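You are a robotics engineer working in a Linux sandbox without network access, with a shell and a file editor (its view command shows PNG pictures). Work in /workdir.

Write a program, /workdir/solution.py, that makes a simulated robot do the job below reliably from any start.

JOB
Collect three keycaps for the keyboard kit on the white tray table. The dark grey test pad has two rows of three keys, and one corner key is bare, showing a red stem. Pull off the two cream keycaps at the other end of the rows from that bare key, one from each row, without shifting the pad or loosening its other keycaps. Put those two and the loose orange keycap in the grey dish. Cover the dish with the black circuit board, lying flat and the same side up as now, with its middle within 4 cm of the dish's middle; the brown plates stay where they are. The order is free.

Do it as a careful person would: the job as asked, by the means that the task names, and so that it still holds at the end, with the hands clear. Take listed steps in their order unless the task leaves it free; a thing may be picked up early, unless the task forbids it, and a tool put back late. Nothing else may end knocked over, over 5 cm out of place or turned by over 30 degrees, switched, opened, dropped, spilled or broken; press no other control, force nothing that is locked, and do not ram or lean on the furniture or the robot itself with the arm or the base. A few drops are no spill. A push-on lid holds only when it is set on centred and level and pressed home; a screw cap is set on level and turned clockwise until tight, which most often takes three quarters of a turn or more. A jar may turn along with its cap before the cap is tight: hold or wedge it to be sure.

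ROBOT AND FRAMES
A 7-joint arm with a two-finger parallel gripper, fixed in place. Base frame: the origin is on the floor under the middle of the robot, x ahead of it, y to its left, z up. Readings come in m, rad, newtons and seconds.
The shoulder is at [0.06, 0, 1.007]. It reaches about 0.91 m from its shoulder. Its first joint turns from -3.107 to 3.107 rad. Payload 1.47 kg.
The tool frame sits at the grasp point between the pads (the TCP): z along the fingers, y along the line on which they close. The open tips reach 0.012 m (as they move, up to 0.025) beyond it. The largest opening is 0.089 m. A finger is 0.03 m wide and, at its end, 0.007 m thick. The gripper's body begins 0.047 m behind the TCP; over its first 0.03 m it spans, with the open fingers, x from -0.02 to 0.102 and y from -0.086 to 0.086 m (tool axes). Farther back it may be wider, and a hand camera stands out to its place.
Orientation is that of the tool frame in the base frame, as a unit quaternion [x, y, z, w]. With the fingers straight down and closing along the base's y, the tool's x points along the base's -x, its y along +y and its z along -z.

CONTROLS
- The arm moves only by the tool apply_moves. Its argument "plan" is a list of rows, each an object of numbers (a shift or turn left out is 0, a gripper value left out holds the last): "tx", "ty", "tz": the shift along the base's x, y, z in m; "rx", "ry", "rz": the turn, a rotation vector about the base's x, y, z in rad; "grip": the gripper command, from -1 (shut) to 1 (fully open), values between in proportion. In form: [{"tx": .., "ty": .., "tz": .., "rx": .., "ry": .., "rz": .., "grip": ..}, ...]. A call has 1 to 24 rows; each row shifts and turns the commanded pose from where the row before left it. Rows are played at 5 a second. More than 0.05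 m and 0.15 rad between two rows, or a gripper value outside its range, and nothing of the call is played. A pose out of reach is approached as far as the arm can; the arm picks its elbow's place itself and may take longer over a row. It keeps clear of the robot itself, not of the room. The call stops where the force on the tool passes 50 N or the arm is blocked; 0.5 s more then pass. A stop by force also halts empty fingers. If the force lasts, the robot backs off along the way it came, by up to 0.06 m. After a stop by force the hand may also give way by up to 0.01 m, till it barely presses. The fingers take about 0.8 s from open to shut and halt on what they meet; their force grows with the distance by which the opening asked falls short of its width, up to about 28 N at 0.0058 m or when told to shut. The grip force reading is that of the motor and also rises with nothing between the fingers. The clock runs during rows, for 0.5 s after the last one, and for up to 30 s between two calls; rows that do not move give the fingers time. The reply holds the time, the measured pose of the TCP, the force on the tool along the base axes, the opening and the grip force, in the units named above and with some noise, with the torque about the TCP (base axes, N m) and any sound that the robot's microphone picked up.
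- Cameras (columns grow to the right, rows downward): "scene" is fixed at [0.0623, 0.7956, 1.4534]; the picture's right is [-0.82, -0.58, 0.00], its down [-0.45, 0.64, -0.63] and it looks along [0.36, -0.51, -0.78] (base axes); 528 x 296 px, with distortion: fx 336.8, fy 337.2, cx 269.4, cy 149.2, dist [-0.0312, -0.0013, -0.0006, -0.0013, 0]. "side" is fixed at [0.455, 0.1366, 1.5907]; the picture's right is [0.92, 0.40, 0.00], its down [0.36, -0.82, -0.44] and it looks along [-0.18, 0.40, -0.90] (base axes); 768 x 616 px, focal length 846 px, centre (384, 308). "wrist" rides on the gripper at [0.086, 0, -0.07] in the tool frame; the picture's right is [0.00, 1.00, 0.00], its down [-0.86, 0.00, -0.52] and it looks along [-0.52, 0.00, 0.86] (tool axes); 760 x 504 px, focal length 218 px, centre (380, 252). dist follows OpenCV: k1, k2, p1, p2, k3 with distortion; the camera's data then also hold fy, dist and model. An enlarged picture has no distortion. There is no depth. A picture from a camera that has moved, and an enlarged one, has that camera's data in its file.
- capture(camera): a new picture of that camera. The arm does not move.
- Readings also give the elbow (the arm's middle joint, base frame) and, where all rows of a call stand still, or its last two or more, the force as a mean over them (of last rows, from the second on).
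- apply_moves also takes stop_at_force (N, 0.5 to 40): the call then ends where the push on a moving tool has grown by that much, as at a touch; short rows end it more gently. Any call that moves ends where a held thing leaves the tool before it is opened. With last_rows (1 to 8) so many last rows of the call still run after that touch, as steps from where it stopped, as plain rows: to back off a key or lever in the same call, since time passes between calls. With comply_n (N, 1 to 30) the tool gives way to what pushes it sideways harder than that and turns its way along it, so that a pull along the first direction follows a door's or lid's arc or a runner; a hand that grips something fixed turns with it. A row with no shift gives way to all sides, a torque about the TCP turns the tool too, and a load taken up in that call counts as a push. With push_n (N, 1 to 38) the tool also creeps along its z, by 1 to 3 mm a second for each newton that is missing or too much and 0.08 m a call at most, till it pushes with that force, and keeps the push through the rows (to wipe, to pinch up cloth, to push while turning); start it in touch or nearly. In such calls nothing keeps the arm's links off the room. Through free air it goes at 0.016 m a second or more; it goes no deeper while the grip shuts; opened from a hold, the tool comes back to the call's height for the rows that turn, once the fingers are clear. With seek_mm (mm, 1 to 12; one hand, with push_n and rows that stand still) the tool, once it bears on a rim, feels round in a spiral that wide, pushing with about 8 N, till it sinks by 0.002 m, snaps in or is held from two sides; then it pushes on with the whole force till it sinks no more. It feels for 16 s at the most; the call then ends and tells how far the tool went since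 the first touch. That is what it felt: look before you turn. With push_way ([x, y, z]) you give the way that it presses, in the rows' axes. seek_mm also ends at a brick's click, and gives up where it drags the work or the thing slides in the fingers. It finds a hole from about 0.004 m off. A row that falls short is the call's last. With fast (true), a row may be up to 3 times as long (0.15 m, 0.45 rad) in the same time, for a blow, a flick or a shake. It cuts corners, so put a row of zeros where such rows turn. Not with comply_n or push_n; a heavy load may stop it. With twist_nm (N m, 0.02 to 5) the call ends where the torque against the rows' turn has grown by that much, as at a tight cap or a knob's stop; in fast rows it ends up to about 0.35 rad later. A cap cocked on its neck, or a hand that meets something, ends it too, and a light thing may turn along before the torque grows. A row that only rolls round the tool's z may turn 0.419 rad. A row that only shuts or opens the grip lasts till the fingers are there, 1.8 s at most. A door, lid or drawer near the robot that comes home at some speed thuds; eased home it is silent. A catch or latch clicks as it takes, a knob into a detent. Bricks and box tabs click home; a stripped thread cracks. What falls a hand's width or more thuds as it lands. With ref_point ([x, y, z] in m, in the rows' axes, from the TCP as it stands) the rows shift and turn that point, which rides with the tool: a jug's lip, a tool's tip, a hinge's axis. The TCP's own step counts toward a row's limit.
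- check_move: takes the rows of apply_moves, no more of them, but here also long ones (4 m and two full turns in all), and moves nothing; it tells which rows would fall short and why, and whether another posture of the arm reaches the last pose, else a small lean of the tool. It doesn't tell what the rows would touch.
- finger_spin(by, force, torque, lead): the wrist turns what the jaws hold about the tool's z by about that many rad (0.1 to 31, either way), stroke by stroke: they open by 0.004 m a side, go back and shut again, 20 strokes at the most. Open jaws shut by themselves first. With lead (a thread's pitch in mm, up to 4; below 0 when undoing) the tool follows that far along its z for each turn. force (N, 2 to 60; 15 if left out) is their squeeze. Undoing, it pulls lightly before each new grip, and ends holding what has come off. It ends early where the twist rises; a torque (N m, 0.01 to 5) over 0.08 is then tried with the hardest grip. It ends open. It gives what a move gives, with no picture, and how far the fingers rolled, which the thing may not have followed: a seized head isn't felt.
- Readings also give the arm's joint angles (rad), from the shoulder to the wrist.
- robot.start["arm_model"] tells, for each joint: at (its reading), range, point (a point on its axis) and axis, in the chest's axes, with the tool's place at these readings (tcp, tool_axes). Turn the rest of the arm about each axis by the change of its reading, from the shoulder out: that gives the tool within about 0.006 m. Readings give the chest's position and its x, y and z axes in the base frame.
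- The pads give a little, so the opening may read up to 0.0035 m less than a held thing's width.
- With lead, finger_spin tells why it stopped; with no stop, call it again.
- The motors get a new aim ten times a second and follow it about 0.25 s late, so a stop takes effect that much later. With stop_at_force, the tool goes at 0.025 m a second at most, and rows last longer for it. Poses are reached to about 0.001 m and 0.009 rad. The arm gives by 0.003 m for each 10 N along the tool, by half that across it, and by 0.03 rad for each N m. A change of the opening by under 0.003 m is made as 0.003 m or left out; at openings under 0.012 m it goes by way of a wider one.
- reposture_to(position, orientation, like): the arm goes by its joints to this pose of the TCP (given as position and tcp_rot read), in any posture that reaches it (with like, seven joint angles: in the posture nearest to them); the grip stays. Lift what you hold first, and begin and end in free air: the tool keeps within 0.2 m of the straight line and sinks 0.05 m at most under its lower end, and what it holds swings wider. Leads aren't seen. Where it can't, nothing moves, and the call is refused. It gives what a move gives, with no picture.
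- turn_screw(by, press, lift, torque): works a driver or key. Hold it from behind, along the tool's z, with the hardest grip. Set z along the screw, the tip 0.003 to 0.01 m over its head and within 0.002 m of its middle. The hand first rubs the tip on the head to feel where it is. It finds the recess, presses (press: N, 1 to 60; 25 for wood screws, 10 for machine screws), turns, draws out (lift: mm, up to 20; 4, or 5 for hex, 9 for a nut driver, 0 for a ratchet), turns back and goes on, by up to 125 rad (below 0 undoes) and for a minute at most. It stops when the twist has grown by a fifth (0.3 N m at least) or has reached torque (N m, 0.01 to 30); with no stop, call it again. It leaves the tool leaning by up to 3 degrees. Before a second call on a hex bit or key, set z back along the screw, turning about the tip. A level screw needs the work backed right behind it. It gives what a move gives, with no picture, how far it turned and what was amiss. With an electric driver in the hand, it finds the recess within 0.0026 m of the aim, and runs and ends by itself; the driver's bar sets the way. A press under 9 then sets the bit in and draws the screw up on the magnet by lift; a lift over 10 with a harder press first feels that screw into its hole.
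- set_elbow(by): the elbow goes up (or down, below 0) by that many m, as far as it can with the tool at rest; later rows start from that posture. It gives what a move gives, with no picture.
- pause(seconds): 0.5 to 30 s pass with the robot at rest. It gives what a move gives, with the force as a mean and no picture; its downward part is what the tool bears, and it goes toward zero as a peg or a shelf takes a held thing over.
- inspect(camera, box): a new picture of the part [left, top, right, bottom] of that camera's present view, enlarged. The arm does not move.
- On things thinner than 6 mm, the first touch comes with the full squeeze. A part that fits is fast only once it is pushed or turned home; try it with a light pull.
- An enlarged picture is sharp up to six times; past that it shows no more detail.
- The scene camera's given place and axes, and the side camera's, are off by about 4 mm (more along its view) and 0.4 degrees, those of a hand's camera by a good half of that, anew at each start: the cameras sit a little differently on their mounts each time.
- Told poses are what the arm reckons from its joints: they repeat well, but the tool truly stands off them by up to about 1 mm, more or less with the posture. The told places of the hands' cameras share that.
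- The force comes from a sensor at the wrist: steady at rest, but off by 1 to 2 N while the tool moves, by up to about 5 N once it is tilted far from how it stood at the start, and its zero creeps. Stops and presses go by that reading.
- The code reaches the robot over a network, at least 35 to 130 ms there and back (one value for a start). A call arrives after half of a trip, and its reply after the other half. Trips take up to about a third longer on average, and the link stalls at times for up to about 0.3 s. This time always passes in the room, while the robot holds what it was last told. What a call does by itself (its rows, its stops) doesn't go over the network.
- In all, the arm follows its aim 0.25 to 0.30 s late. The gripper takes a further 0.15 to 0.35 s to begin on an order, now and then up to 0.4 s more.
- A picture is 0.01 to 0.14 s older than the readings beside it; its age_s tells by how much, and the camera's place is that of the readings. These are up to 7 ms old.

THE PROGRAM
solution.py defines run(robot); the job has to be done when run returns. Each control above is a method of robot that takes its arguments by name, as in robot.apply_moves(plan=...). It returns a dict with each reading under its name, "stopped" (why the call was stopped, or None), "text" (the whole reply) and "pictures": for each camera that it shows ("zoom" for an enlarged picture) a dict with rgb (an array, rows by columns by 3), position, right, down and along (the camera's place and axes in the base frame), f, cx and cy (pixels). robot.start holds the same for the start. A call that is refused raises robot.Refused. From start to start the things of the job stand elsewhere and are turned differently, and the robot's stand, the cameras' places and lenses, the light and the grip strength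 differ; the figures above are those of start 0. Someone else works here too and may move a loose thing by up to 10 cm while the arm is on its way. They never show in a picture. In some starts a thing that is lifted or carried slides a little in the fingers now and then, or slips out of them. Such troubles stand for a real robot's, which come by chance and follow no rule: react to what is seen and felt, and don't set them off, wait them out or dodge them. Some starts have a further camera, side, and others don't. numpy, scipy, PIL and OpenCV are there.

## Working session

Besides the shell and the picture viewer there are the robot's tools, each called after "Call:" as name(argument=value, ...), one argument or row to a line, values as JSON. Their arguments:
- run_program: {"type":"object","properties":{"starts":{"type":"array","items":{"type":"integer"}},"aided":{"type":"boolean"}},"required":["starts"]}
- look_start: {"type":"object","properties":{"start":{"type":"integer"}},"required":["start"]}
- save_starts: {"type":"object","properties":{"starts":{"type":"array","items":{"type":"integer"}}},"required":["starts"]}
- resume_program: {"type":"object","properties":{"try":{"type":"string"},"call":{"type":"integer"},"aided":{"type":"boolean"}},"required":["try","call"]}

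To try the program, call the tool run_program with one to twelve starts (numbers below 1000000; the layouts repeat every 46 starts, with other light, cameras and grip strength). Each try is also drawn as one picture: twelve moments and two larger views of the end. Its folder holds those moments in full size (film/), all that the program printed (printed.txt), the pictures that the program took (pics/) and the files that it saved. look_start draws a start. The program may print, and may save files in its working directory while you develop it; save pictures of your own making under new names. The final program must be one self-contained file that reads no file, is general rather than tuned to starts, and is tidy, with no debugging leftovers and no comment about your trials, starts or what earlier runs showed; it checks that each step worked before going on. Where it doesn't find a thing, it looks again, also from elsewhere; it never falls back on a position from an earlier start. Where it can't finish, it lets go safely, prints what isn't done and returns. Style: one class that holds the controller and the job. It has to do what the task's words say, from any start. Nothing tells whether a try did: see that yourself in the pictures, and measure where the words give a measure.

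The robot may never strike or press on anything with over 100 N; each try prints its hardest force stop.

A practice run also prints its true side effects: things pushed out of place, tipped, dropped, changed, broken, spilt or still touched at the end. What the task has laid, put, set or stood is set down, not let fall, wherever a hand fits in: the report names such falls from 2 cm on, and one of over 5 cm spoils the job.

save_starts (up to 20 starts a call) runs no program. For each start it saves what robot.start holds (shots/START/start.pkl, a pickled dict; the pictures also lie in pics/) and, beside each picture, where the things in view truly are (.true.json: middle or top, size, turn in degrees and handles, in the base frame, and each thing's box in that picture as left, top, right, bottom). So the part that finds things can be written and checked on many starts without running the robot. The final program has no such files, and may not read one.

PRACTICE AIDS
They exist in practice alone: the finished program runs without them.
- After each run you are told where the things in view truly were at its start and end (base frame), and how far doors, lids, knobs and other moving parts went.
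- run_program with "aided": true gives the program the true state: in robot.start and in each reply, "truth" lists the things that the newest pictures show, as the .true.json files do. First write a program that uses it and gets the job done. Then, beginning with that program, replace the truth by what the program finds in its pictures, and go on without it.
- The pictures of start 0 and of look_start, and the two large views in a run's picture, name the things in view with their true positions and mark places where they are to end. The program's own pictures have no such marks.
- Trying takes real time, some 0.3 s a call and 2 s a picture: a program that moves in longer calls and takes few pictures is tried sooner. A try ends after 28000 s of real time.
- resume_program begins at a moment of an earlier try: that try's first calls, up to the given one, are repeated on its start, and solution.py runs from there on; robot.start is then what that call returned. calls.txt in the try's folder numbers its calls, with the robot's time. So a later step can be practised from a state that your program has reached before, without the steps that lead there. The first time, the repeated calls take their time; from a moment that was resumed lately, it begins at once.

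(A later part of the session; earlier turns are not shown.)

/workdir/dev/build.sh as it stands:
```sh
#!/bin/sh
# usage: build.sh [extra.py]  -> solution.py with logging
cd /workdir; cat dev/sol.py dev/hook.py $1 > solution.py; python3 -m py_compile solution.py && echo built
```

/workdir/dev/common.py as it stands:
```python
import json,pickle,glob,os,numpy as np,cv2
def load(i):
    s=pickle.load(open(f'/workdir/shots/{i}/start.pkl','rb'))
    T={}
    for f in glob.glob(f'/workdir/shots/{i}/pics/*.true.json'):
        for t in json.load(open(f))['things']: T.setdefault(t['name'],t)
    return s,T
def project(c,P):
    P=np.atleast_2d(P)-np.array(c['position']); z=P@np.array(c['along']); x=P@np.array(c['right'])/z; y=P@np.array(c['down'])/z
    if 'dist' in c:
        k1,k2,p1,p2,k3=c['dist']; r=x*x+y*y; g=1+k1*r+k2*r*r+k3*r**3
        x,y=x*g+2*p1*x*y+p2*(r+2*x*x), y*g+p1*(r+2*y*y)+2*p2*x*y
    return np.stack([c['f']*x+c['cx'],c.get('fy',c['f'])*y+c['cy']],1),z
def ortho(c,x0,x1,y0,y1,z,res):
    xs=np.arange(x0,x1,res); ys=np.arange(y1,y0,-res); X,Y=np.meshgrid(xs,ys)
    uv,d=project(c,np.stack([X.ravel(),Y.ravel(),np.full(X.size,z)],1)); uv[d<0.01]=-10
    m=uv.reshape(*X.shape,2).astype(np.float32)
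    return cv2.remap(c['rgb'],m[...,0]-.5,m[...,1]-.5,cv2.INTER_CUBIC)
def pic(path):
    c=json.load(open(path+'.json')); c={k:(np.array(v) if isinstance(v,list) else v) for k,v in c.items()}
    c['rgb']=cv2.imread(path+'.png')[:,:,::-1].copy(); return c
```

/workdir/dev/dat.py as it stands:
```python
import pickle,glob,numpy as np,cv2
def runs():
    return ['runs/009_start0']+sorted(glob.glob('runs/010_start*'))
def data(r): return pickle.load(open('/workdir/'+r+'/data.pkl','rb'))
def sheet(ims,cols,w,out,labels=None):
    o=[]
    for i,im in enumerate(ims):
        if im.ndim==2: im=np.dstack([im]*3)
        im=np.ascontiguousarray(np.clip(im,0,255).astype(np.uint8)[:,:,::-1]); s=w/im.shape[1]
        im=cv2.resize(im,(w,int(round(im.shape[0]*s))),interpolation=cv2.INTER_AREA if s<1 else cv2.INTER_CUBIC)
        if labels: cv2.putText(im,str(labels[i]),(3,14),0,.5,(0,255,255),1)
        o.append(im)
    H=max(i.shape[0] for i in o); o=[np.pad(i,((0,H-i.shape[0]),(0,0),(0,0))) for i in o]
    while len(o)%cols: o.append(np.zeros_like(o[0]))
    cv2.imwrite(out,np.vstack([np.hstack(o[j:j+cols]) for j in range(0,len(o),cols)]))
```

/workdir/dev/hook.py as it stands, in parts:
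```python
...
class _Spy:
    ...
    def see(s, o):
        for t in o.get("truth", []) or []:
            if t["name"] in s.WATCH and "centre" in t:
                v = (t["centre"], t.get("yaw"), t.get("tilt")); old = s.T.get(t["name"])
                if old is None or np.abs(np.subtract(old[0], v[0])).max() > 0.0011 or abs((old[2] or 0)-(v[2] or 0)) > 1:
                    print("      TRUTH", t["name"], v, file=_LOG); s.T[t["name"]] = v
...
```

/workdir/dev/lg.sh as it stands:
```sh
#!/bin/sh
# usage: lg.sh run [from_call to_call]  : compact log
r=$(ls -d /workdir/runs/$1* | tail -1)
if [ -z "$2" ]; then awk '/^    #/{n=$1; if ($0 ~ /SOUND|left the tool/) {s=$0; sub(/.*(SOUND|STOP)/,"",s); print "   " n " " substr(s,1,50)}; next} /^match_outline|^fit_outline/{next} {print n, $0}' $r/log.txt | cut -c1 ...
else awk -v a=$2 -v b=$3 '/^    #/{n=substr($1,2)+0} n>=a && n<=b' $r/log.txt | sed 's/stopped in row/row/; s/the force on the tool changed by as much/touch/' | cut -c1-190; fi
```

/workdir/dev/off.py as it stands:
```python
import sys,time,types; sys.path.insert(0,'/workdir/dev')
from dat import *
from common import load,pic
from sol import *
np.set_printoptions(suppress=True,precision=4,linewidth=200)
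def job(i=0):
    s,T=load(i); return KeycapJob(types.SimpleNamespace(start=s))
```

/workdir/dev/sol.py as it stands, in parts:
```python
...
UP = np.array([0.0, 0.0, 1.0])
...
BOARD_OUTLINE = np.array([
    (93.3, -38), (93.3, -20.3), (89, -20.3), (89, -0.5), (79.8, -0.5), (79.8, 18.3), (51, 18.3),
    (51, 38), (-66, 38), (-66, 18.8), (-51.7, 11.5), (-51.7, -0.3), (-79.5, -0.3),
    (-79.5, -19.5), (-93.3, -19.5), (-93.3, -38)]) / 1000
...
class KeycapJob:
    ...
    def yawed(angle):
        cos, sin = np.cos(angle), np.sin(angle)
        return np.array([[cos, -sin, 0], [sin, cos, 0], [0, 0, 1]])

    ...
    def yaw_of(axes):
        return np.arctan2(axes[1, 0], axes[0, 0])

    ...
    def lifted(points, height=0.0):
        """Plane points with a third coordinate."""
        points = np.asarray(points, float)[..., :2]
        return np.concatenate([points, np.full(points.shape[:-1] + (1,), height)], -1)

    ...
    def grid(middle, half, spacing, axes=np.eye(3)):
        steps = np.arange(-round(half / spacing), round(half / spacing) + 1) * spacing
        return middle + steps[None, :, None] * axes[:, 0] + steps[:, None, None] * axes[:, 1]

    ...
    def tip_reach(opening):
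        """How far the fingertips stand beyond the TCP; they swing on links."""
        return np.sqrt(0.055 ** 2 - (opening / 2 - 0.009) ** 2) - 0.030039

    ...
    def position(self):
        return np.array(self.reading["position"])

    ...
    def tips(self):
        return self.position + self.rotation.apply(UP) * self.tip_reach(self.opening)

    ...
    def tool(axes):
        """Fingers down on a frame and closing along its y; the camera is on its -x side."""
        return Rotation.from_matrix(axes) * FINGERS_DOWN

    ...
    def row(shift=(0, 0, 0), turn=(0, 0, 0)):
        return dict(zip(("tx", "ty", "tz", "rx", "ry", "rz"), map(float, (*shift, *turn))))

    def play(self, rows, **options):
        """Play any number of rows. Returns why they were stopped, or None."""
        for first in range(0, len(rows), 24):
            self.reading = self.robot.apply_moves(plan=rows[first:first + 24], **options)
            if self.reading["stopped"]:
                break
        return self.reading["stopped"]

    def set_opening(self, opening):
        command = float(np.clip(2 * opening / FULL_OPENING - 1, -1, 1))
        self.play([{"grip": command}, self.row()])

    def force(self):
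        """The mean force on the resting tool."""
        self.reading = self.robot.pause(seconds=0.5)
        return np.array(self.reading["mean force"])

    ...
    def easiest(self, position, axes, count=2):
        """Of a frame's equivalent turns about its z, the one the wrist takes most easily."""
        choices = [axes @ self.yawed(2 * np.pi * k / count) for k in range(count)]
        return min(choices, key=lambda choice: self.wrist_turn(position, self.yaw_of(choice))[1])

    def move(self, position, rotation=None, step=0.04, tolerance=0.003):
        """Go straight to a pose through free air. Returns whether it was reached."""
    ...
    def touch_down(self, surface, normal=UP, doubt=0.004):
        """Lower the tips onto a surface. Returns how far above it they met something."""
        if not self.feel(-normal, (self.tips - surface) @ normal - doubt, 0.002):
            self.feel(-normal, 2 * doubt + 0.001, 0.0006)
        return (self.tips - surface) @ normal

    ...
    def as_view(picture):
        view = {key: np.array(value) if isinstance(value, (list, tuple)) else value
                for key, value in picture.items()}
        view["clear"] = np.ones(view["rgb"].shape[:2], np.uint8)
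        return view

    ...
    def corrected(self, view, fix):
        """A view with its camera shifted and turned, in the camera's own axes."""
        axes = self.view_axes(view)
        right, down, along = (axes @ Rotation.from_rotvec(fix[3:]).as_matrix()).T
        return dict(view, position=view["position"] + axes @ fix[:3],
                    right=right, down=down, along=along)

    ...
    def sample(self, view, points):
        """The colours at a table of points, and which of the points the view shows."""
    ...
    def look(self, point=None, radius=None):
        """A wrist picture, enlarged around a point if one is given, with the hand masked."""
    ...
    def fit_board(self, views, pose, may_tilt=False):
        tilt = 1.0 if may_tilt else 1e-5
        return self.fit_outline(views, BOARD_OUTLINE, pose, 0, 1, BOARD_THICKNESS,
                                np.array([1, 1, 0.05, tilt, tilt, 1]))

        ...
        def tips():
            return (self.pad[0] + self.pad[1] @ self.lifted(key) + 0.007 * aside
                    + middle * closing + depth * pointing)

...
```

```bash
cd /workdir; sh dev/lg.sh 024 1 24 | grep -v capture | cut -c1-150; python3 - <<'E'
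import sys; sys.path.insert(0,'/workdir/dev')
from common import *
import json,glob
np.set_printoptions(suppress=True,precision=0,linewidth=200)
for i in range(46):
    s,T=load(i)
    b=T.get('black circuit board'); 
    if not b: print(i,'none'); continue
    a=np.radians(b['yaw']); R=np.array([[np.cos(a),np.sin(a)],[-np.sin(a),np.cos(a)]])
    def rel(n):
        t=T.get(n)
        if not t: return '-'
        return '%s %d'%(1000*R@(np.array(t['centre'][:2])-b['centre'][:2]), (t.get('yaw',0)-b['yaw']+180)%360-180)
    print(i,b['centre'][:2],b['yaw'],'pl',rel('brown stepped plate'),'dish',rel('grey test dish'),'pad',rel('six-key test pad'),'bag',rel('wide clear parts bag'))
E
```

```text
    #1 apply2 t312 p[0.2863, 0.5205, 0.7748] F[0.5, 0.37, 0.26] M[-0.04, 0.07, 0.0] w0.0809 g0 j7 -0.29
      TRUTH brown stepped plate ([0.286, 0.516, 0.744], -90.0, 0)
      TRUTH brown stepped plate ([0.286, 0.516, 0.741], -90.0, 0)
    #2 apply2 t313 p[0.2862, 0.5206, 0.7674] F[0.5, 0.4, 0.5] M[-0.05, 0.07, 0.0] w0.0809 g0 j7 -0.29
      TRUTH brown stepped plate ([0.286, 0.516, 0.744], -90.0, 0)
      TRUTH brown stepped plate ([0.286, 0.516, 0.741], -90.0, 0)
    #3 pause t314 p[0.286, 0.5206, 0.7673] F[0.5, 0.38, 0.46] M[-0.05, 0.08, 0.0] w0.0809 g0 j7 -0.29
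      TRUTH brown stepped plate ([0.286, 0.516, 0.744], -90.0, 0)
      TRUTH brown stepped plate ([0.286, 0.516, 0.741], -90.0, 0)
      TRUTH brown stepped plate ([0.286, 0.516, 0.744], -90.0, 0)
      TRUTH brown stepped plate ([0.286, 0.516, 0.741], -90.0, 0)
    #5 apply2 t316 p[0.2862, 0.521, 0.7641] F[0.4, 0.1, 0.3] M[0.0, 0.06, 0.0] w0.0809 g0 j7 -0.28
      TRUTH brown stepped plate ([0.286, 0.516, 0.744], -90.0, 0)
      TRUTH brown stepped plate ([0.286, 0.516, 0.741], -90.0, 0)
    #6 apply12 t318 p[0.2862, 0.521, 0.7612] F[0.4, 0.3, 1.4] M[-0.07, 0.13, -0.01] w0.0811 g0 j7 -0.29 STOP row 9: touch a
      TRUTH brown stepped plate ([0.286, 0.516, 0.744], -90.0, 0)
      TRUTH brown stepped plate ([0.286, 0.516, 0.741], -90.0, 0)
touch_down -> 0.0002
    #7 pause t319 p[0.2862, 0.521, 0.7612] F[0.29, 0.25, 1.08] M[-0.06, 0.13, 0.01] w0.0811 g1 j7 -0.28
      TRUTH brown stepped plate ([0.286, 0.516, 0.744], -90.0, 0)
      TRUTH brown stepped plate ([0.286, 0.516, 0.741], -90.0, 0)
      TRUTH brown stepped plate ([0.286, 0.516, 0.744], -90.0, 0)
      TRUTH brown stepped plate ([0.286, 0.516, 0.741], -90.0, 0)
    #9 apply1 t320 p[0.2863, 0.5211, 0.7611] F[0.5, 0.1, 2.0] M[-0.05, 0.17, 0.01] w0.0811 g0 j7 -0.29
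      TRUTH brown stepped plate ([0.286, 0.516, 0.744], -90.0, 0)
      TRUTH brown stepped plate ([0.286, 0.516, 0.741], -90.0, 0)
    #10 pause t321 p[0.2863, 0.5211, 0.761] F[0.72, 0.4, 2.51] M[-0.07, 0.2, 0.02] w0.0811 g1 j7 -0.29
      TRUTH brown stepped plate ([0.286, 0.516, 0.744], -90.0, 0)
      TRUTH brown stepped plate ([0.286, 0.516, 0.741], -90.0, 0)
      TRUTH brown stepped plate ([0.286, 0.516, 0.744], -90.0, 0)
      TRUTH brown stepped plate ([0.286, 0.516, 0.741], -90.0, 0)
    #12 apply2 t323 p[0.2865, 0.5217, 0.7623] F[0.53, -0.09, 4.37] M[-0.01, 0.14, 0.0] w0.0780 g1 j7 -0.29
      TRUTH brown stepped plate ([0.286, 0.516, 0.744], -90.0, 0)
      TRUTH brown stepped plate ([0.286, 0.516, 0.741], -90.0, 0)
    #13 pause t324 p[0.2865, 0.5217, 0.7623] F[0.37, -0.15, 5.21] M[-0.03, 0.14, 0.01] w0.0780 g2 j7 -0.29
      TRUTH brown stepped plate ([0.286, 0.516, 0.744], -90.0, 0)
      TRUTH brown stepped plate ([0.286, 0.516, 0.741], -90.0, 0)
      TRUTH brown stepped plate ([0.286, 0.516, 0.744], -90.0, 0)
      TRUTH brown stepped plate ([0.286, 0.516, 0.741], -90.0, 0)
    #15 apply2 t327 p[0.286, 0.5216, 0.7642] F[0.5, -0.21, 6.1] M[-0.08, 0.11, 0.0] w0.0739 g1 j7 -0.29 STOP row 1: the held thing left the tool; the 
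      TRUTH black circuit board ([0.28, 0.518, 0.747], -90.0, 0)
      TRUTH brown stepped plate ([0.286, 0.516, 0.744], -90.0, 0)
      TRUTH brown stepped plate ([0.286, 0.516, 0.741], -90.0, 0)
    #16 pause t328 p[0.286, 0.5219, 0.7645] F[0.98, 0.1, 2.27] M[-0.06, 0.1, 0.01] w0.0739 g0 j7 -0.29
      TRUTH brown stepped plate ([0.286, 0.516, 0.744], -90.0, 0)
      TRUTH brown stepped plate ([0.286, 0.516, 0.741], -90.0, 0)
      TRUTH brown stepped plate ([0.286, 0.516, 0.744], -90.0, 0)
      TRUTH brown stepped plate ([0.286, 0.516, 0.741], -90.0, 0)
    #18 apply4 t330 p[0.2853, 0.5223, 0.7721] F[0.8, 0.0, 0.0] M[0.0, 0.12, -0.01] w0.0737 g0 j7 -0.29
      TRUTH brown stepped plate ([0.286, 0.516, 0.744], -90.0, 0)
      TRUTH brown stepped plate ([0.286, 0.516, 0.741], -90.0, 0)
    #19 pause t331 p[0.2855, 0.522, 0.7718] F[0.84, 0.27, 0.04] M[-0.03, 0.11, 0.0] w0.0739 g0 j7 -0.29
      TRUTH brown stepped plate ([0.286, 0.516, 0.744], -90.0, 0)
      TRUTH brown stepped plate ([0.286, 0.516, 0.741], -90.0, 0)
      TRUTH brown stepped plate ([0.286, 0.516, 0.744], -90.0, 0)
      TRUTH brown stepped plate ([0.286, 0.516, 0.741], -90.0, 0)
    #21 apply2 t332 p[0.2854, 0.5219, 0.7687] F[0.7, -0.1, 0.4] M[0.02, 0.09, -0.01] w0.0737 g0 j7 -0.29
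      TRUTH brown stepped plate ([0.286, 0.516, 0.744], -90.0, 0)
      TRUTH brown stepped plate ([0.286, 0.516, 0.741], -90.0, 0)
    #22 apply16 t335 p[0.2856, 0.5218, 0.7649] F[0.2, 0.4, 0.9] M[-0.06, 0.09, 0.0] w0.0739 g1 j7 -0.29 STOP row 11: touch 
      TRUTH brown stepped plate ([0.286, 0.516, 0.744], -90.0, 0)
      TRUTH brown stepped plate ([0.286, 0.516, 0.741], -90.0, 0)
touch_down -> 0.0001
    #23 pause t336 p[0.2857, 0.5218, 0.7649] F[0.12, 0.61, 0.79] M[-0.09, 0.09, 0.0] w0.0739 g0 j7 -0.29
      TRUTH brown stepped plate ([0.286, 0.516, 0.744], -90.0, 0)
      TRUTH brown stepped plate ([0.286, 0.516, 0.741], -90.0, 0)
      TRUTH brown stepped plate ([0.286, 0.516, 0.744], -90.0, 0)
      TRUTH brown stepped plate ([0.286, 0.516, 0.741], -90.0, 0)
0 [0.286, 0.518] -90.0 pl [ 2. -0.] 0 dish [ 14. 111.] -3 pad [ 36. 219.] 12 bag -
1 [0.237, 0.568] -90.0 pl [ 2. -1.] 0 dish [-59. 124.] -1 pad [ 68. 233.] 90 bag -
2 [0.287, 0.518] -90.0 pl [ 2. -1.] 0 dish [ 18. 118.] 0 pad [ 68. 233.] 90 bag -
3 [0.337, 0.568] -90.0 pl [ 2. -1.] 0 dish [ 18. 118.] 0 pad [ 68. 233.] 90 bag -
4 [0.337, 0.518] -90.0 pl [ 2. -1.] 0 dish [ 18. 118.] 0 pad [ 68. 233.] 90 bag -
5 [0.237, 0.518] -90.0 pl [ 2. -1.] 0 dish [ 18. 118.] 0 pad [ 68. 233.] 90 bag -
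6 [0.237, 0.518] -90.0 pl - dish [ 18. 118.] 0 pad [ 68. 233.] 90 bag -
7 [0.337, 0.518] -90.0 pl [ 2. -1.] 0 dish [ 18. 118.] 0 pad [ 97. 243.] 0 bag -
8 [0.237, 0.518] -90.0 pl - dish [ 18. 118.] 0 pad [ 85. 237.] 175 bag -
9 [0.287, 0.518] -90.0 pl [ 2. -1.] 0 dish [ 18. 118.] 0 pad [ 68. 233.] 90 bag -
10 [0.237, 0.518] -90.0 pl [ 2. -1.] 0 dish [ 18. 118.] 0 pad [ 73. 239.] -170 bag -
11 [0.337, 0.518] -90.0 pl [ 2. -1.] 0 dish [ 18. 118.] 0 pad [ 68. 233.] 90 bag -
12 [0.337, 0.518] -90.0 pl [ 2. -1.] 0 dish [ 18. 118.] 0 pad [ 68. 233.] 90 bag -
13 [0.237, 0.518] -90.0 pl [ 2. -1.] 0 dish [ 18. 118.] 0 pad [ 68. 233.] 90 bag -
14 [0.236, 0.518] -90.0 pl [ 2. -0.] 0 dish [-64. 136.] 2 pad [ 68. 234.] 90 bag -
15 [0.287, 0.568] -90.0 pl [ 2. -1.] 0 dish [ 18. 118.] 0 pad [ 68. 233.] 90 bag -
16 [0.287, 0.518] -90.0 pl [ 2. -1.] 0 dish [-59. 121.] -3 pad [ 68. 233.] 90 bag -
17 [0.237, 0.518] -90.0 pl [ 2. -1.] 0 dish [ 18. 118.] 0 pad [ 68. 233.] 90 bag -
18 [0.287, 0.518] -90.0 pl [ 2. -1.] 0 dish [ 18. 118.] 0 pad [ 68. 233.] 90 bag -
19 [0.287, 0.518] -90.0 pl [ 2. -1.] 0 dish [ 18. 118.] 0 pad [ 68. 233.] 90 bag -
20 [0.287, 0.568] -90.0 pl [ 2. -1.] 0 dish [ 18. 118.] 0 pad [ 68. 233.] 90 bag -
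21 [0.337, 0.518] -90.0 pl [ 2. -1.] 0 dish [ 18. 118.] 0 pad [ 68. 233.] 90 bag -
22 [0.236, 0.568] -90.0 pl - dish [ 18. 119.] 0 pad [ 68. 234.] 90 bag -
23 [0.287, 0.518] -90.0 pl - dish [ 18. 118.] 0 pad [ 68. 233.] 90 bag -
24 [0.337, 0.518] -90.0 pl - dish [ -9. 110.] 178 pad [ 68. 233.] 90 bag -
25 [0.337, 0.518] -90.0 pl [ 2. -1.] 0 dish [ 18. 118.] 0 pad [ 68. 233.] 90 bag -
26 [0.337, 0.568] -90.0 pl [ 2. -1.] 0 dish [-33. 107.] 0 pad [ 68. 233.] 90 bag -
27 [0.287, 0.518] -90.0 pl [ 2. -1.] 0 dish [ 18. 118.] 0 pad [ 68. 233.] 90 bag -
28 [0.286, 0.518] -90.0 pl [ 2. -0.] 0 dish [ 18. 118.] 0 pad [ 40. 247.] 179 bag -
29 [0.287, 0.518] -90.0 pl [ 2. -1.] 0 dish [-47. 110.] 178 pad [ 68. 233.] 90 bag -
30 [0.336, 0.518] -90.0 pl - dish [ 18. 119.] 0 pad [ 68. 234.] 90 bag -
31 [0.337, 0.518] -90.0 pl - dish [  4. 117.] 4 pad [ 68. 233.] 90 bag -
32 [0.237, 0.568] -90.0 pl - dish [ 18. 118.] 0 pad [ 68. 233.] 90 bag -
33 [0.187, 0.618] -90.0 pl - dish [ 18. 118.] 0 pad [ 68. 233.] 90 bag -
34 [0.286, 0.518] -90.0 pl [ 2. -0.] 0 dish [-46. 142.] 0 pad [ 95. 239.] 80 bag -
35 [0.287, 0.518] -90.0 pl - dish [-63. 133.] 1 pad [ 68. 233.] 90 bag -
36 [0.287, 0.518] -90.0 pl [ 2. -1.] 0 dish [ 18. 118.] 0 pad [ 68. 233.] 90 bag -
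37 [0.087, 0.518] -90.0 pl - dish [ 18. 118.] 0 pad [ 68. 233.] 90 bag -
38 [0.237, 0.518] -90.0 pl [ 2. -1.] 0 dish [ 18. 118.] 0 pad [ 68. 233.] 90 bag -
39 [0.286, 0.518] -90.0 pl [ 2. -0.] 0 dish [ 18. 119.] 0 pad [ 68. 234.] 90 bag -
40 [0.287, 0.568] -90.0 pl [ 2. -1.] 0 dish [ 18. 118.] 0 pad [ 68. 233.] 90 bag -
41 [0.236, 0.518] -90.0 pl [ 2. -0.] 0 dish [ 18. 117.] 0 pad [ 36. 239.] -169 bag -
42 [0.337, 0.518] -90.0 pl - dish [ 18. 118.] 0 pad [ 68. 233.] 90 bag -
43 [0.286, 0.518] -90.0 pl [ 2. -0.] 0 dish [-36. 123.] -179 pad [ 68. 234.] 90 bag -
44 [0.287, 0.518] -90.0 pl [ 2. -1.] 0 dish [ 18. 118.] 0 pad [ 68. 233.] 90 bag [-165.   -1.] 90
45 [0.337, 0.518] -90.0 pl [ 2. -1.] 0 dish [ 18. 118.] 0 pad [ 91. 243.] 91 bag -
```

```bash
cd /workdir; python3 - <<'E'
import sys; sys.path.insert(0,'/workdir/dev')
from off import *
j=job(2)
pose=(np.array([0.2865,0.518,0.7466]),j.yawed(np.radians(92.3)))
out=[]
for n in ('236_zoom','263_wrist'):
    v=j.as_view(pic('runs/023_start2/pics/'+n)); v=j.corrected(v,np.array([-0.0011, -0.0006, -0.0003, 0.0009, -0.0034, -0.0011]))
    sp=0.0002 if n[0:3]=='236' else 0.0004
    half=0.13 if n[0:3]=='236' else 0.26
    g=j.grid(pose[0]-0.0015*UP,half,sp,pose[1]); im,_=j.sample(v,g); im=np.clip(im*1.6,0,255).astype(np.uint8)
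    c=im.shape[0]//2; im=np.ascontiguousarray(im)
    P=(BOARD_OUTLINE/sp+c).astype(np.int32); cv2.polylines(im,[P],True,(0,255,0),1)
    for x in np.arange(-0.24,0.25,0.02): cv2.putText(im,'%d'%round(x*1000),(int(x/sp+c)-8,c),0,.35,(255,255,0),1); cv2.circle(im,(int(x/sp+c),c),1,(255,0,0),-1)
    for y in np.arange(-0.1,0.11,0.02): cv2.putText(im,'%d'%round(y*1000),(c,int(y/sp+c)),0,.35,(255,255,0),1); cv2.circle(im,(c,int(y/sp+c)),1,(255,0,0),-1)
    out.append(im[c-300:c+300])
sheet(out,1,1300,'dev/m.png')
E
```

```text
(no output)
```

View /workdir/dev/m.png

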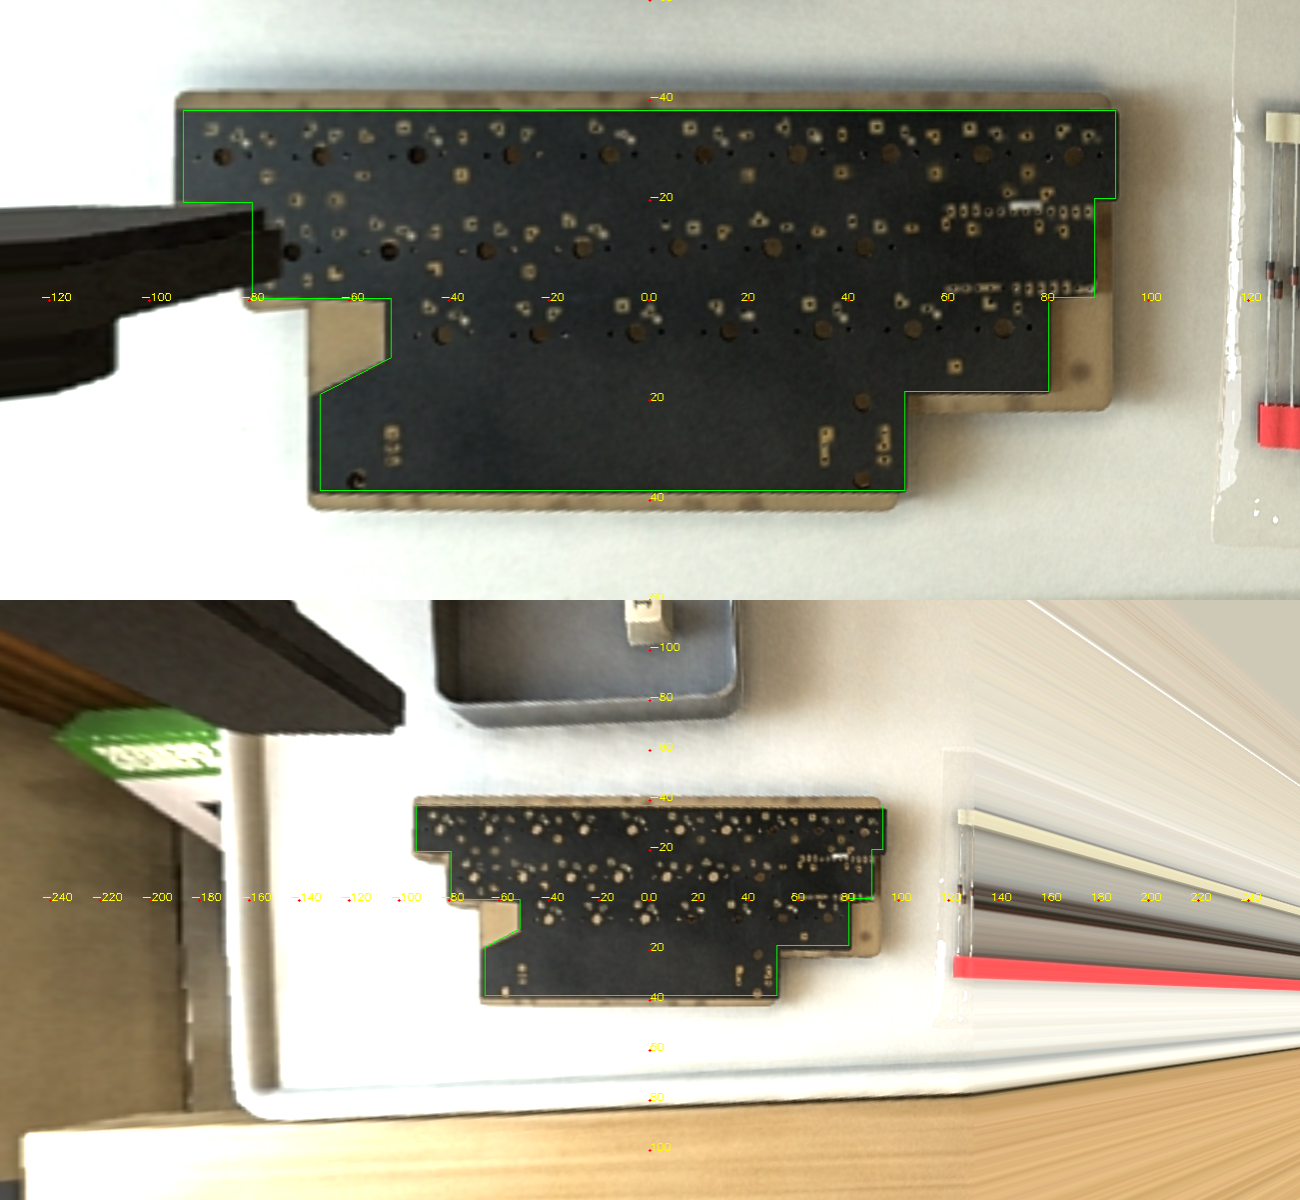

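```bash
cd /workdir; sh dev/lg.sh 023 151 186 | grep -v -e match_outline -e plan_release -e track_dish -e capture | cut -c1-150 | head -70; sh dev/lg.sh 023 76 81 | cut -c1-140
```

```text
    #151 inspect {'camera': 'wrist', 'box': [313, 199, 443, 309]}
fit_cap -> (0.9041,[0.4888, 0.497, 0.7562],1.5714)
    #152 apply2 t225 p[0.4895, 0.4977, 0.8102] F[0.09, 0.23, 0.13] M[-0.02, 0.02, 0.0] w0.0259 g0 j7 2.24
    #153 apply2 t226 p[0.4895, 0.4979, 0.8034] F[0.6, 0.4, 0.1] M[-0.05, 0.09, 0.0] w0.0259 g0 j7 2.25
    #154 apply2 t227 p[0.4883, 0.4976, 0.8028] F[0.4, 0.5, 0.0] M[-0.06, 0.07, 0.0] w0.0259 g0 j7 2.23
    #155 apply9 t230 p[0.4879, 0.4982, 0.7846] F[0.3, 0.2, 0.3] M[-0.01, 0.03, 0.0] w0.0259 g0 j7 2.23
    #156 apply16 t232 p[0.4882, 0.4983, 0.7815] F[0.1, 0.0, 1.1] M[-0.02, 0.04, 0.0] w0.0259 g0 j7 2.23 STOP row 10: touch 
touch_down -> 0.0005
    #157 apply1 t233 p[0.4884, 0.4983, 0.7825] F[0.2, 0.3, 0.4] M[-0.03, 0.03, 0.0] w0.0259 g0 j7 2.23
    #158 apply2 t235 p[0.4883, 0.4983, 0.7825] F[0.25, 0.29, 0.35] M[-0.04, 0.03, 0.0] w0.0173 g28 j7 2.23
      TRUTH orange keycap ([0.488, 0.498, 0.761], 90.0, 4)
    #159 apply4 t236 p[0.4881, 0.4986, 0.8054] F[0.2, 0.5, 0.0] M[-0.06, 0.02, -0.01] w0.0173 g28 j7 2.24
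      TRUTH orange keycap ([0.488, 0.498, 0.784], 90.0, 4)
pick_cap -> True
    #160 apply13 t240 p[0.3894, 0.4757, 0.8051] F[0.3, -0.1, 0.4] M[0.03, 0.05, 0.0] w0.0173 g27 j7 0.91
      TRUTH orange keycap ([0.39, 0.475, 0.784], 180.0, 4)
    #162 apply10 t244 p[0.5634, 0.4852, 0.8052] F[0.0, 0.4, 0.1] M[-0.05, -0.01, 0.0] w0.0173 g28 j7 0.72
      TRUTH orange keycap ([0.564, 0.485, 0.784], 180.0, 4)
    #164 apply2 t246 p[0.5713, 0.4822, 0.8057] F[0.3, 0.6, 0.5] M[-0.07, 0.03, 0.0] w0.0173 g28 j7 0.71
      TRUTH orange keycap ([0.572, 0.482, 0.784], 180.0, 4)
    #166 apply7 t248 p[0.5422, 0.3765, 0.8049] F[-0.1, 0.3, 0.1] M[-0.02, -0.02, 0.0] w0.0000 g22 j7 0.59 STOP row 7: the held thing left the tool; th
      TRUTH orange keycap ([0.544, 0.386, 0.745], -159.0, 2)
put_in_dish -> False
    #167 apply2 t250 p[0.5424, 0.3764, 0.8242] F[-0.1, 0.5, 0.0] M[-0.07, -0.02, 0.0] w0.0000 g22 j7 0.59
      TRUTH orange keycap ([0.544, 0.386, 0.744], -159.0, 0)
    #168 apply8 t252 p[0.3866, 0.4767, 0.979] F[0.2, 0.4, 0.1] M[-0.04, 0.03, 0.0] w0.0000 g22 j7 0.95
spot_orange -> [0.5423, 0.3912, 0.7451]
    #170 apply7 t255 p[0.5077, 0.3912, 0.8233] F[-0.2, 0.2, 0.1] M[-0.02, -0.03, 0.0] w0.0000 g22 j7 0.66
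    #171 apply2 t256 p[0.5066, 0.3917, 0.8164] F[0.2, 0.4, 0.2] M[-0.05, 0.02, 0.0] w0.0000 g22 j7 0.66
    #172 inspect {'camera': 'wrist', 'box': [290, 95, 468, 275]}
fit_outline -> (0.9014,([0.4064, 0.5948, 0.7541],A(0.1,tilt 0.0)))
fit_cap -> (0.8924,[0.545, 0.3865, 0.7391],0.4169)
plan_grasp -> ([0.5452, 0.3825, 0.7391],A(93.9,tilt 0.0),0.0311)
    #173 apply2 t258 p[0.5069, 0.3914, 0.8155] F[0.22, 0.15, 0.02] M[-0.01, 0.03, 0.0] w0.0600 g0 j7 0.66
    #174 apply2 t259 p[0.5072, 0.3921, 0.8246] F[0.2, 0.5, 0.4] M[-0.06, 0.02, 0.0] w0.0600 g0 j7 0.66
    #175 apply12 t262 p[0.546, 0.3815, 0.824] F[0.0, 0.2, 0.0] M[-0.03, -0.01, 0.0] w0.0600 g0 j7 1.98
    #176 apply2 t264 p[0.5443, 0.3827, 0.8105] F[-0.1, 0.6, 0.4] M[-0.07, -0.02, 0.0] w0.0600 g0 j7 1.97
    #177 inspect {'camera': 'wrist', 'box': [318, 196, 435, 298]}
fit_cap -> (0.9104,[0.5442, 0.3866, 0.7391],0.3589)
    #178 apply2 t265 p[0.5444, 0.3827, 0.8105] F[0.02, 0.52, 0.33] M[-0.05, -0.01, 0.0] w0.0312 g0 j7 1.97
    #179 apply4 t267 p[0.5448, 0.3825, 0.7859] F[0.0, 0.2, 0.3] M[-0.01, -0.01, 0.0] w0.0312 g0 j7 1.97
    #180 apply10 t269 p[0.5445, 0.3827, 0.7674] F[0.0, 0.4, -0.1] M[-0.05, -0.01, 0.0] w0.0312 g0 j7 1.96
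    #181 apply16 t271 p[0.5446, 0.3829, 0.7653] F[-0.1, 0.1, 0.7] M[-0.02, 0.01, 0.0] w0.0312 g0 j7 1.96 STOP row 7: touch a
touch_down -> 0.0016
    #182 apply1 t272 p[0.5447, 0.3827, 0.7661] F[0.3, 0.3, -0.1] M[-0.03, 0.05, 0.0] w0.0312 g0 j7 1.96
    #183 apply2 t274 p[0.5447, 0.3827, 0.7661] F[0.25, 0.27, 0.08] M[-0.02, 0.03, -0.01] w0.0168 g28 j7 1.96
    #184 apply6 t276 p[0.5449, 0.3827, 0.8057] F[0.3, 0.5, -0.3] M[-0.07, 0.04, -0.01] w0.0168 g28 j7 1.98
      TRUTH orange keycap ([0.545, 0.386, 0.784], -177.0, 1)
pick_cap -> True
    #185 apply12 t279 p[0.3888, 0.4958, 0.8049] F[0.3, 0.4, 0.3] M[-0.04, 0.04, -0.01] w0.0168 g28 j7 0.95
      TRUTH orange keycap ([0.386, 0.496, 0.783], -90.0, 1)
    #76 inspect {'camera': 'wrist', 'box': [288, 96, 468, 277]}
fit_outline -> (0.9714,([0.4073, 0.5947, 0.7541],A(0.1,tilt 0.0)))
fit_cap -> (0.8928,[0.4099, 0.3859, 0.7391],0.4744)
plan_grasp -> ([0.409, 0.3876, 0.7391],A(117.2,tilt 0.0),0.0260)
    #77 apply2 t108 p[0.3772, 0.3913, 0.8144] F[0.31, 0.14, 0.05] M[-0.03, 0.04, 0.0] w0.0600 g0 j7 0.72
    #78 apply2 t109 p[0.3777, 0.3912, 0.8242] F[-0.2, 0.5, -0.1] M[-0.08, -0.04, -0.01] w0.0600 g0 j7 0.73
    #79 apply9 t111 p[0.409, 0.3881, 0.8243] F[0.0, 0.1, -0.1] M[-0.03, 0.0, 0.0] w0.0600 g0 j7 1.67
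    #80 apply2 t112 p[0.4083, 0.3878, 0.8107] F[-0.2, 0.3, 0.1] M[-0.04, -0.03, 0.0] w0.0600 g0 j7 1.66
      TRUTH orange keycap ([0.369, 0.39, 0.744], -155.0, 0)
    #81 inspect {'camera': 'wrist', 'box': [319, 186, 438, 292]}
      TRUTH orange keycap ([0.336, 0.394, 0.744], -156.0, 0)
pick_cap -> False
```

```bash
cd /workdir; python3 - <<'E'
s=open('dev/hook.py').read()
s=s.replace('''            if t["name"] in s.WATCH and "centre" in t:''','''            if t["name"] in s.WATCH and "centre" in t and not ("plate" in t["name"] and t["centre"][2] < 0.7425):''')
open('dev/hook.py','w').write(s)
E
cat > dev/e_board.py <<'E'
def _main(job):
    job.level = 0.74
    middle, axes = np.array([0.2864, 0.5178, 0.7476]), job.yawed(np.radians(92.3))
    spot = middle + axes @ [-0.003, -0.005, 0]
    rot = job.tool(job.easiest(spot, axes))
    def say(tag):
        F = job.force(); job.robot.capture(camera="wrist"); T = job.robot.T
        print(tag, "p", job.position, "tips %.4f" % job.tips[2], "F", F, "w %.4f g %.1f" % (job.opening, job.reading["gripper_force"]), T["black circuit board"], T["brown stepped plate"])
    job.move(spot + 0.04 * UP, rot); job.set_opening(0.04)
    job.move(spot + (0.006 + job.tip_reach(0.04)) * UP, rot, 0.01, 0.001)
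    print("touch", job.touch_down(spot)); job.play([job.row(-0.0003 * UP)]); say("touched")
    shift = axes @ [-0.042, -0.008, 0]
    job.play([job.row(shift / 12)] * 12); say("slid")
    job.play([job.row(0.004 * UP)] * 4)
    job.set_opening(0.086)
    agreement, pose = job.fit_board([job.look()], (middle + shift, axes)); print(agreement, pose[0], np.degrees(job.yaw_of(pose[1])))
    middle, axes = job.lifted(pose[0], 0.7476), pose[1]
    spot = middle + axes @ [-0.046, 0, 0]; rot = job.tool(job.easiest(spot, axes))
    job.move(spot + (0.006 + job.tip_reach(0.086)) * UP, rot, 0.01, 0.001)
    print("touch", job.touch_down(job.lifted(spot, 0.74), doubt=0.002)); say("floor")
    job.play([job.row(0.0035 * UP)])
    job.set_opening(0.068); say("grip")
    job.play([job.row(0.004 * UP)] * 5); say("lifted")
    job.robot.inspect(camera="scene", box=[200, 60, 380, 200])
    job.move(job.lifted([0.4050, 0.500] + (axes @ [-0.046, 0, 0])[:2], job.position[2]), step=0.012); say("over")
    print("touch", job.touch_down(job.tips - 0.008 * UP, doubt=0.005)); say("down")
    job.set_opening(0.0888); say("open")
    job.play([job.row(0.01 * UP)] * 8); say("up")
E
sh dev/build.sh dev/e_board.py
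```

```text
built
```

Call:
resume_program(
  try="023_start2",
  call=207,
  aided=true,
)

```text
start 2: the program ran to its end; ended at 355 s after 40 calls; force stops 0; side effects: none; picture: runs/025_start2/film.png
truly, at the start (base frame, m): keycap four middle [0.501, 0.415, 0.765], turned 0.0 degrees; test dish top [0.405, 0.5, 0.744], turned -90.0 degrees; keycap one middle [0.501, 0.434, 0.765], turned 0.0 degrees; orange keycap middle [0.409, 0.385, 0.744], turned -156.0 degrees; black circuit board middle [0.287, 0.518, 0.747], turned -90.0 degrees; grey test dish middle [0.405, 0.5, 0.749], turned -90.0 degrees; six-key test pad middle [0.52, 0.45, 0.751], turned 0.0 degrees; keycap five middle [0.52, 0.415, 0.765], turned 0.0 degrees; keycap two middle [0.52, 0.434, 0.765], turned 0.0 degrees; test key six middle [0.539, 0.415, 0.762], slid to -0.0 (shut 0.0, open 0.004); keycap three middle [0.539, 0.434, 0.765], turned 0.0 degrees; brown stepped plate middle [0.286, 0.516, 0.744], turned -90.0 degrees; brown stepped plate middle [0.286, 0.516, 0.741], turned -90.0 degrees; six-key test pad cord middle [0.53, 0.535, 0.766]; six-key test pad plug middle [0.52, 0.6, 0.761], turned 0.0 degrees; flat pin box middle [0.656, 0.418, 0.703], turned -110.0 degrees
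truly, at the end (base frame, m): keycap four middle [0.428, 0.523, 0.748], turned 0.0 degrees; test dish top [0.405, 0.5, 0.744], turned -90.0 degrees; keycap one middle [0.399, 0.521, 0.748], turned -1.0 degrees; orange keycap middle [0.488, 0.493, 0.76], turned -3.0 degrees; black circuit board middle [0.291, 0.494, 0.747], turned -90.0 degrees; grey test dish middle [0.405, 0.5, 0.749], turned -90.0 degrees; six-key test pad middle [0.52, 0.452, 0.751], turned -1.0 degrees; test key one middle [0.501, 0.436, 0.762], slid to -0.0 (shut 0.0, open 0.004); test key four middle [0.501, 0.417, 0.762], slid to -0.0 (shut 0.0, open 0.004); keycap two middle [0.52, 0.436, 0.765], turned -1.0 degrees; keycap five middle [0.52, 0.417, 0.765], turned -1.0 degrees; keycap three middle [0.539, 0.435, 0.765], turned -1.0 degrees; test key six middle [0.539, 0.416, 0.762], slid to -0.0 (shut 0.0, open 0.004); brown stepped plate middle [0.288, 0.509, 0.744], turned -90.0 degrees; brown stepped plate middle [0.288, 0.509, 0.741], turned -90.0 degrees; six-key test pad cord middle [0.53, 0.536, 0.767]
truly, parts that move: test key six slides from 0 (shut) to 4 (open) mm: -0 at the start, -0 to -0 on the way, -0 at the end; test key one slides from 0 (shut) to 4 (open) mm: -0 at the start, -0 to -0 on the way, -0 at the end; test key four slides from 0 (shut) to 4 (open) mm: -0 at the start, -0 to -0 on the way, -0 at the end
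touch 0.000360503707786175
touched p [0.2916 0.5148 0.7718] tips 0.7480 F [0.28 0.27 0.33] w 0.0401 g 0.1 ([0.287, 0.518, 0.747], -90.0, 0) ([0.286, 0.516, 0.744], -90.0, 0)
slid p [0.3015 0.4733 0.7717] tips 0.7479 F [0.72 0.08 0.51] w 0.0401 g 0.0 ([0.291, 0.494, 0.747], -90.0, 0) ([0.288, 0.509, 0.744], -90.0, 0)
0.6318681318681318 [0.29303876 0.48141386 0.74665662] 92.73082462809305
touch 0.006489652101666854
floor p [0.2952 0.4353 0.7598] tips 0.7465 F [0.71 0.43 1.1 ] w 0.0857 g 0.0 ([0.291, 0.494, 0.747], -90.0, 0) ([0.288, 0.509, 0.744], -90.0, 0)
grip p [0.2964 0.437  0.7663] tips 0.7476 F [1.4  0.44 6.44] w 0.0689 g 3.3 ([0.292, 0.496, 0.747], -89.0, 0) ([0.288, 0.509, 0.744], -90.0, 0)
lifted p [0.2952 0.4357 0.7826] tips 0.7636 F [0.43 0.47 0.49] w 0.0677 g 0.0 ([0.291, 0.494, 0.747], -90.0, 0) ([0.288, 0.509, 0.744], -90.0, 0)
over p [0.4072 0.4529 0.7829] tips 0.7639 F [0.77 0.44 0.54] w 0.0677 g 0.1 ([0.291, 0.494, 0.747], -90.0, 0) ([0.288, 0.509, 0.744], -90.0, 0)
touch 0.0027999999999999137
down p [0.4071 0.4532 0.7778] tips 0.7588 F [0.59 0.29 0.59] w 0.0677 g 0.4 ([0.291, 0.494, 0.747], -90.0, 0) ([0.288, 0.509, 0.744], -90.0, 0)
open p [0.4071 0.4532 0.7778] tips 0.7657 F [0.59 0.24 0.2 ] w 0.0888 g 0.1 ([0.291, 0.494, 0.747], -90.0, 0) ([0.288, 0.509, 0.744], -90.0, 0)
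up p [0.4072 0.4536 0.8577] tips 0.8456 F [0.44 0.4  0.19] w 0.0888 g 0.0 ([0.291, 0.494, 0.747], -90.0, 0) ([0.288, 0.509, 0.744], -90.0, 0)
t=354 calls=38 level=0.74
```

```bash
cd /workdir; cat > dev/e_board.py <<'E'
def _main(job):
    job.level = 0.74
    middle, axes = np.array([0.2864, 0.5178, 0.7476]), job.yawed(np.radians(92.3))
    spot = middle + 0.003 * axes[:, 0]
    rot = job.tool(job.easiest(spot, axes))
    def say(tag):
        F = job.force(); job.robot.capture(camera="wrist"); T = job.robot.T
        print(tag, "x %.4f tips %.4f Fz %.1f My %.2f" % (job.position[0], job.tips[2], F[2], job.reading["wrist_torque"][1]), "w %.4f g %.1f" % (job.opening, job.reading["gripper_force"]), T["black circuit board"], T["brown stepped plate"][0][0])
    job.set_opening(0.0805)
    job.move(spot + (0.005 + job.tip_reach(0.0805)) * UP, rot, 0.01, 0.0005)
    job.touch_down(spot - 0.0016 * UP, doubt=0.003); say("touched")
    for w in (0.0772, 0.0768, 0.0764, 0.0760, 0.0756, 0.0752, 0.0748):
        job.set_opening(w); say("%.4f" % w)
        if job.reading["gripper_force"] > 5:
            job.play([job.row(0.002 * UP)] * 4); say(" lifted")
            job.touch_down(job.lifted(job.tips, 0.746)); say(" down")
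        job.set_opening(0.0805)
        job.move(spot + (0.002 + job.tip_reach(0.0805)) * UP, rot, 0.01, 0.0005)
        job.touch_down(spot - 0.0016 * UP, doubt=0.003)
E
sh dev/build.sh dev/e_board.py
```

```text
built
```

Call:
resume_program(
  try="023_start2",
  call=207,
  aided=true,
)

```text
start 2: the program ran to its end; ended at 378 s after 57 calls; force stops 0; side effects: black board is still touched; picture: runs/026_start2/film.png
truly, at the start (base frame, m): keycap four middle [0.501, 0.415, 0.765], turned 0.0 degrees; test dish top [0.405, 0.5, 0.744], turned -90.0 degrees; keycap one middle [0.501, 0.434, 0.765], turned 0.0 degrees; orange keycap middle [0.409, 0.385, 0.744], turned -156.0 degrees; black circuit board middle [0.287, 0.518, 0.747], turned -90.0 degrees; grey test dish middle [0.405, 0.5, 0.749], turned -90.0 degrees; six-key test pad middle [0.52, 0.45, 0.751], turned 0.0 degrees; keycap five middle [0.52, 0.415, 0.765], turned 0.0 degrees; keycap two middle [0.52, 0.434, 0.765], turned 0.0 degrees; test key six middle [0.539, 0.415, 0.762], slid to -0.0 (shut 0.0, open 0.004); keycap three middle [0.539, 0.434, 0.765], turned 0.0 degrees; brown stepped plate middle [0.286, 0.516, 0.744], turned -90.0 degrees; brown stepped plate middle [0.286, 0.516, 0.741], turned -90.0 degrees; six-key test pad cord middle [0.53, 0.535, 0.766]; six-key test pad plug middle [0.52, 0.6, 0.761], turned 0.0 degrees; flat pin box middle [0.656, 0.418, 0.703], turned -110.0 degrees
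truly, at the end (base frame, m): keycap four middle [0.428, 0.523, 0.748], turned 0.0 degrees; test dish top [0.405, 0.5, 0.744], turned -90.0 degrees; keycap one middle [0.398, 0.521, 0.748], turned -1.0 degrees; orange keycap middle [0.488, 0.493, 0.76], turned -3.0 degrees; black circuit board middle [0.281, 0.522, 0.747], turned -84.0 degrees; grey test dish middle [0.405, 0.5, 0.749], turned -90.0 degrees; six-key test pad middle [0.52, 0.452, 0.751], turned -1.0 degrees; brown stepped plate middle [0.286, 0.517, 0.744], turned -90.0 degrees; brown stepped plate middle [0.286, 0.517, 0.741], turned -90.0 degrees; narrow red and cream diode strip middle [0.284, 0.655, 0.742], turned -177.0 degrees; audio jack middle [0.243, 0.657, 0.743], turned -97.0 degrees; reset switch middle [0.235, 0.665, 0.743], turned -114.0 degrees; wide clear parts bag middle [0.286, 0.683, 0.743]; brass standoff middle [0.242, 0.679, 0.742], turned -85.0 degrees; 12-way socket strip middle [0.235, 0.687, 0.742], turned -89.0 degrees; 12-way socket strip middle [0.248, 0.692, 0.742], turned -83.0 degrees
truly, parts that move: test key six slides from 0 (shut) to 4 (open) mm: -0 at the start, -0 to -0 on the way, -0 at the end
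touched x 0.2861 tips 0.7463 Fz 1.1 My 0.08 w 0.0811 g 0.9 ([0.287, 0.518, 0.747], -90.0, 0) 0.286
0.0772 x 0.2869 tips 0.7463 Fz 2.9 My 0.09 w 0.0773 g 1.0 ([0.287, 0.518, 0.747], -90.0, 0) 0.286
0.0768 x 0.2865 tips 0.7462 Fz 2.8 My 0.08 w 0.0768 g 1.1 ([0.287, 0.518, 0.747], -90.0, 0) 0.286
0.0764 x 0.2867 tips 0.7463 Fz 3.8 My 0.10 w 0.0763 g 0.7 ([0.287, 0.518, 0.747], -90.0, 0) 0.286
0.0760 x 0.2867 tips 0.7475 Fz 4.1 My 0.28 w 0.0773 g 1.2 ([0.285, 0.519, 0.747], -90.0, 0) 0.286
0.0756 x 0.2866 tips 0.7479 Fz 3.2 My 0.25 w 0.0756 g 1.4 ([0.284, 0.521, 0.747], -87.0, 0) 0.286
0.0752 x 0.2868 tips 0.7473 Fz 2.9 My 0.20 w 0.0761 g 1.7 ([0.283, 0.521, 0.747], -85.0, 0) 0.286
0.0748 x 0.2871 tips 0.7474 Fz 3.1 My 0.18 w 0.0756 g 0.7 ([0.283, 0.522, 0.747], -85.0, 0) 0.286
t=378 calls=55 level=0.74
```

```bash
cd /workdir; cat > dev/e_board.py <<'E'
def _main(job):
    job.level = 0.74
    middle, axes = np.array([0.2864, 0.5178, 0.7476]), job.yawed(np.radians(92.3))
    def say(tag):
        F = job.force(); job.robot.capture(camera="wrist"); T = job.robot.T
        print(tag, "p", job.position[:2], "tips %.4f Fz %.1f" % (job.tips[2], F[2]), "w %.4f g %.1f" % (job.opening, job.reading["gripper_force"]), T["black circuit board"], T["brown stepped plate"][0])
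    spot = middle + axes @ [0.090, 0.0175, -0.0016]
    rot = job.tool(job.easiest(spot, axes @ job.yawed(np.pi / 2)))
    job.move(job.position + 0.03 * UP); job.set_opening(0)
    job.move(spot + 0.05 * UP, rot)
    job.move(spot + (0.008 + job.tip_reach(0)) * UP, rot, 0.01, 0.0008)
    print("touch", job.touch_down(spot)); say("touched")
    job.play([job.row(0.0007 * UP)]); say("raised")
    shift = axes @ [-0.050, -0.010, 0]
    for k in range(3):
        job.play([job.row(shift / 12)] * 4); say("slid")
    job.play([job.row(0.004 * UP - 0.02 * shift)] * 2)
    middle = middle + axes @ [-0.047, -0.008, 0]
    spot = middle + axes @ [-0.041, 0, 0]; rot = job.tool(job.easiest(spot, axes))
    job.move(job.position + 0.03 * UP); job.set_opening(0.085); job.move(spot + 0.05 * UP, rot)
    pose = (middle, axes)
    for k in range(2): agreement, pose = job.fit_board([job.look()], pose)
    print(agreement, pose[0], np.degrees(job.yaw_of(pose[1])))
    middle, axes = job.lifted(pose[0], 0.7476), pose[1]
    spot = middle + axes @ [-0.041, 0, 0]; rot = job.tool(job.easiest(spot, axes))
    job.move(spot + (0.006 + job.tip_reach(0.085)) * UP, rot, 0.01, 0.001)
    print("touch", job.touch_down(job.lifted(spot, 0.74), doubt=0.002)); say("floor")
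    job.play([job.row(0.0055 * UP)])
    job.set_opening(0.068); say("grip")
    job.play([job.row(0.004 * UP)] * 5); say("lifted")
    job.move(job.lifted([0.4050, 0.500] + (axes @ [-0.041, 0, 0])[:2], job.position[2]), step=0.012); say("over")
    print("touch", job.touch_down(job.lifted(job.tips, 0.758), doubt=0.005)); say("down")
    job.set_opening(0.0888); say("open")
    job.play([job.row(0.01 * UP)] * 8); say("up")
E
sh dev/build.sh dev/e_board.py
```

```text
built
```

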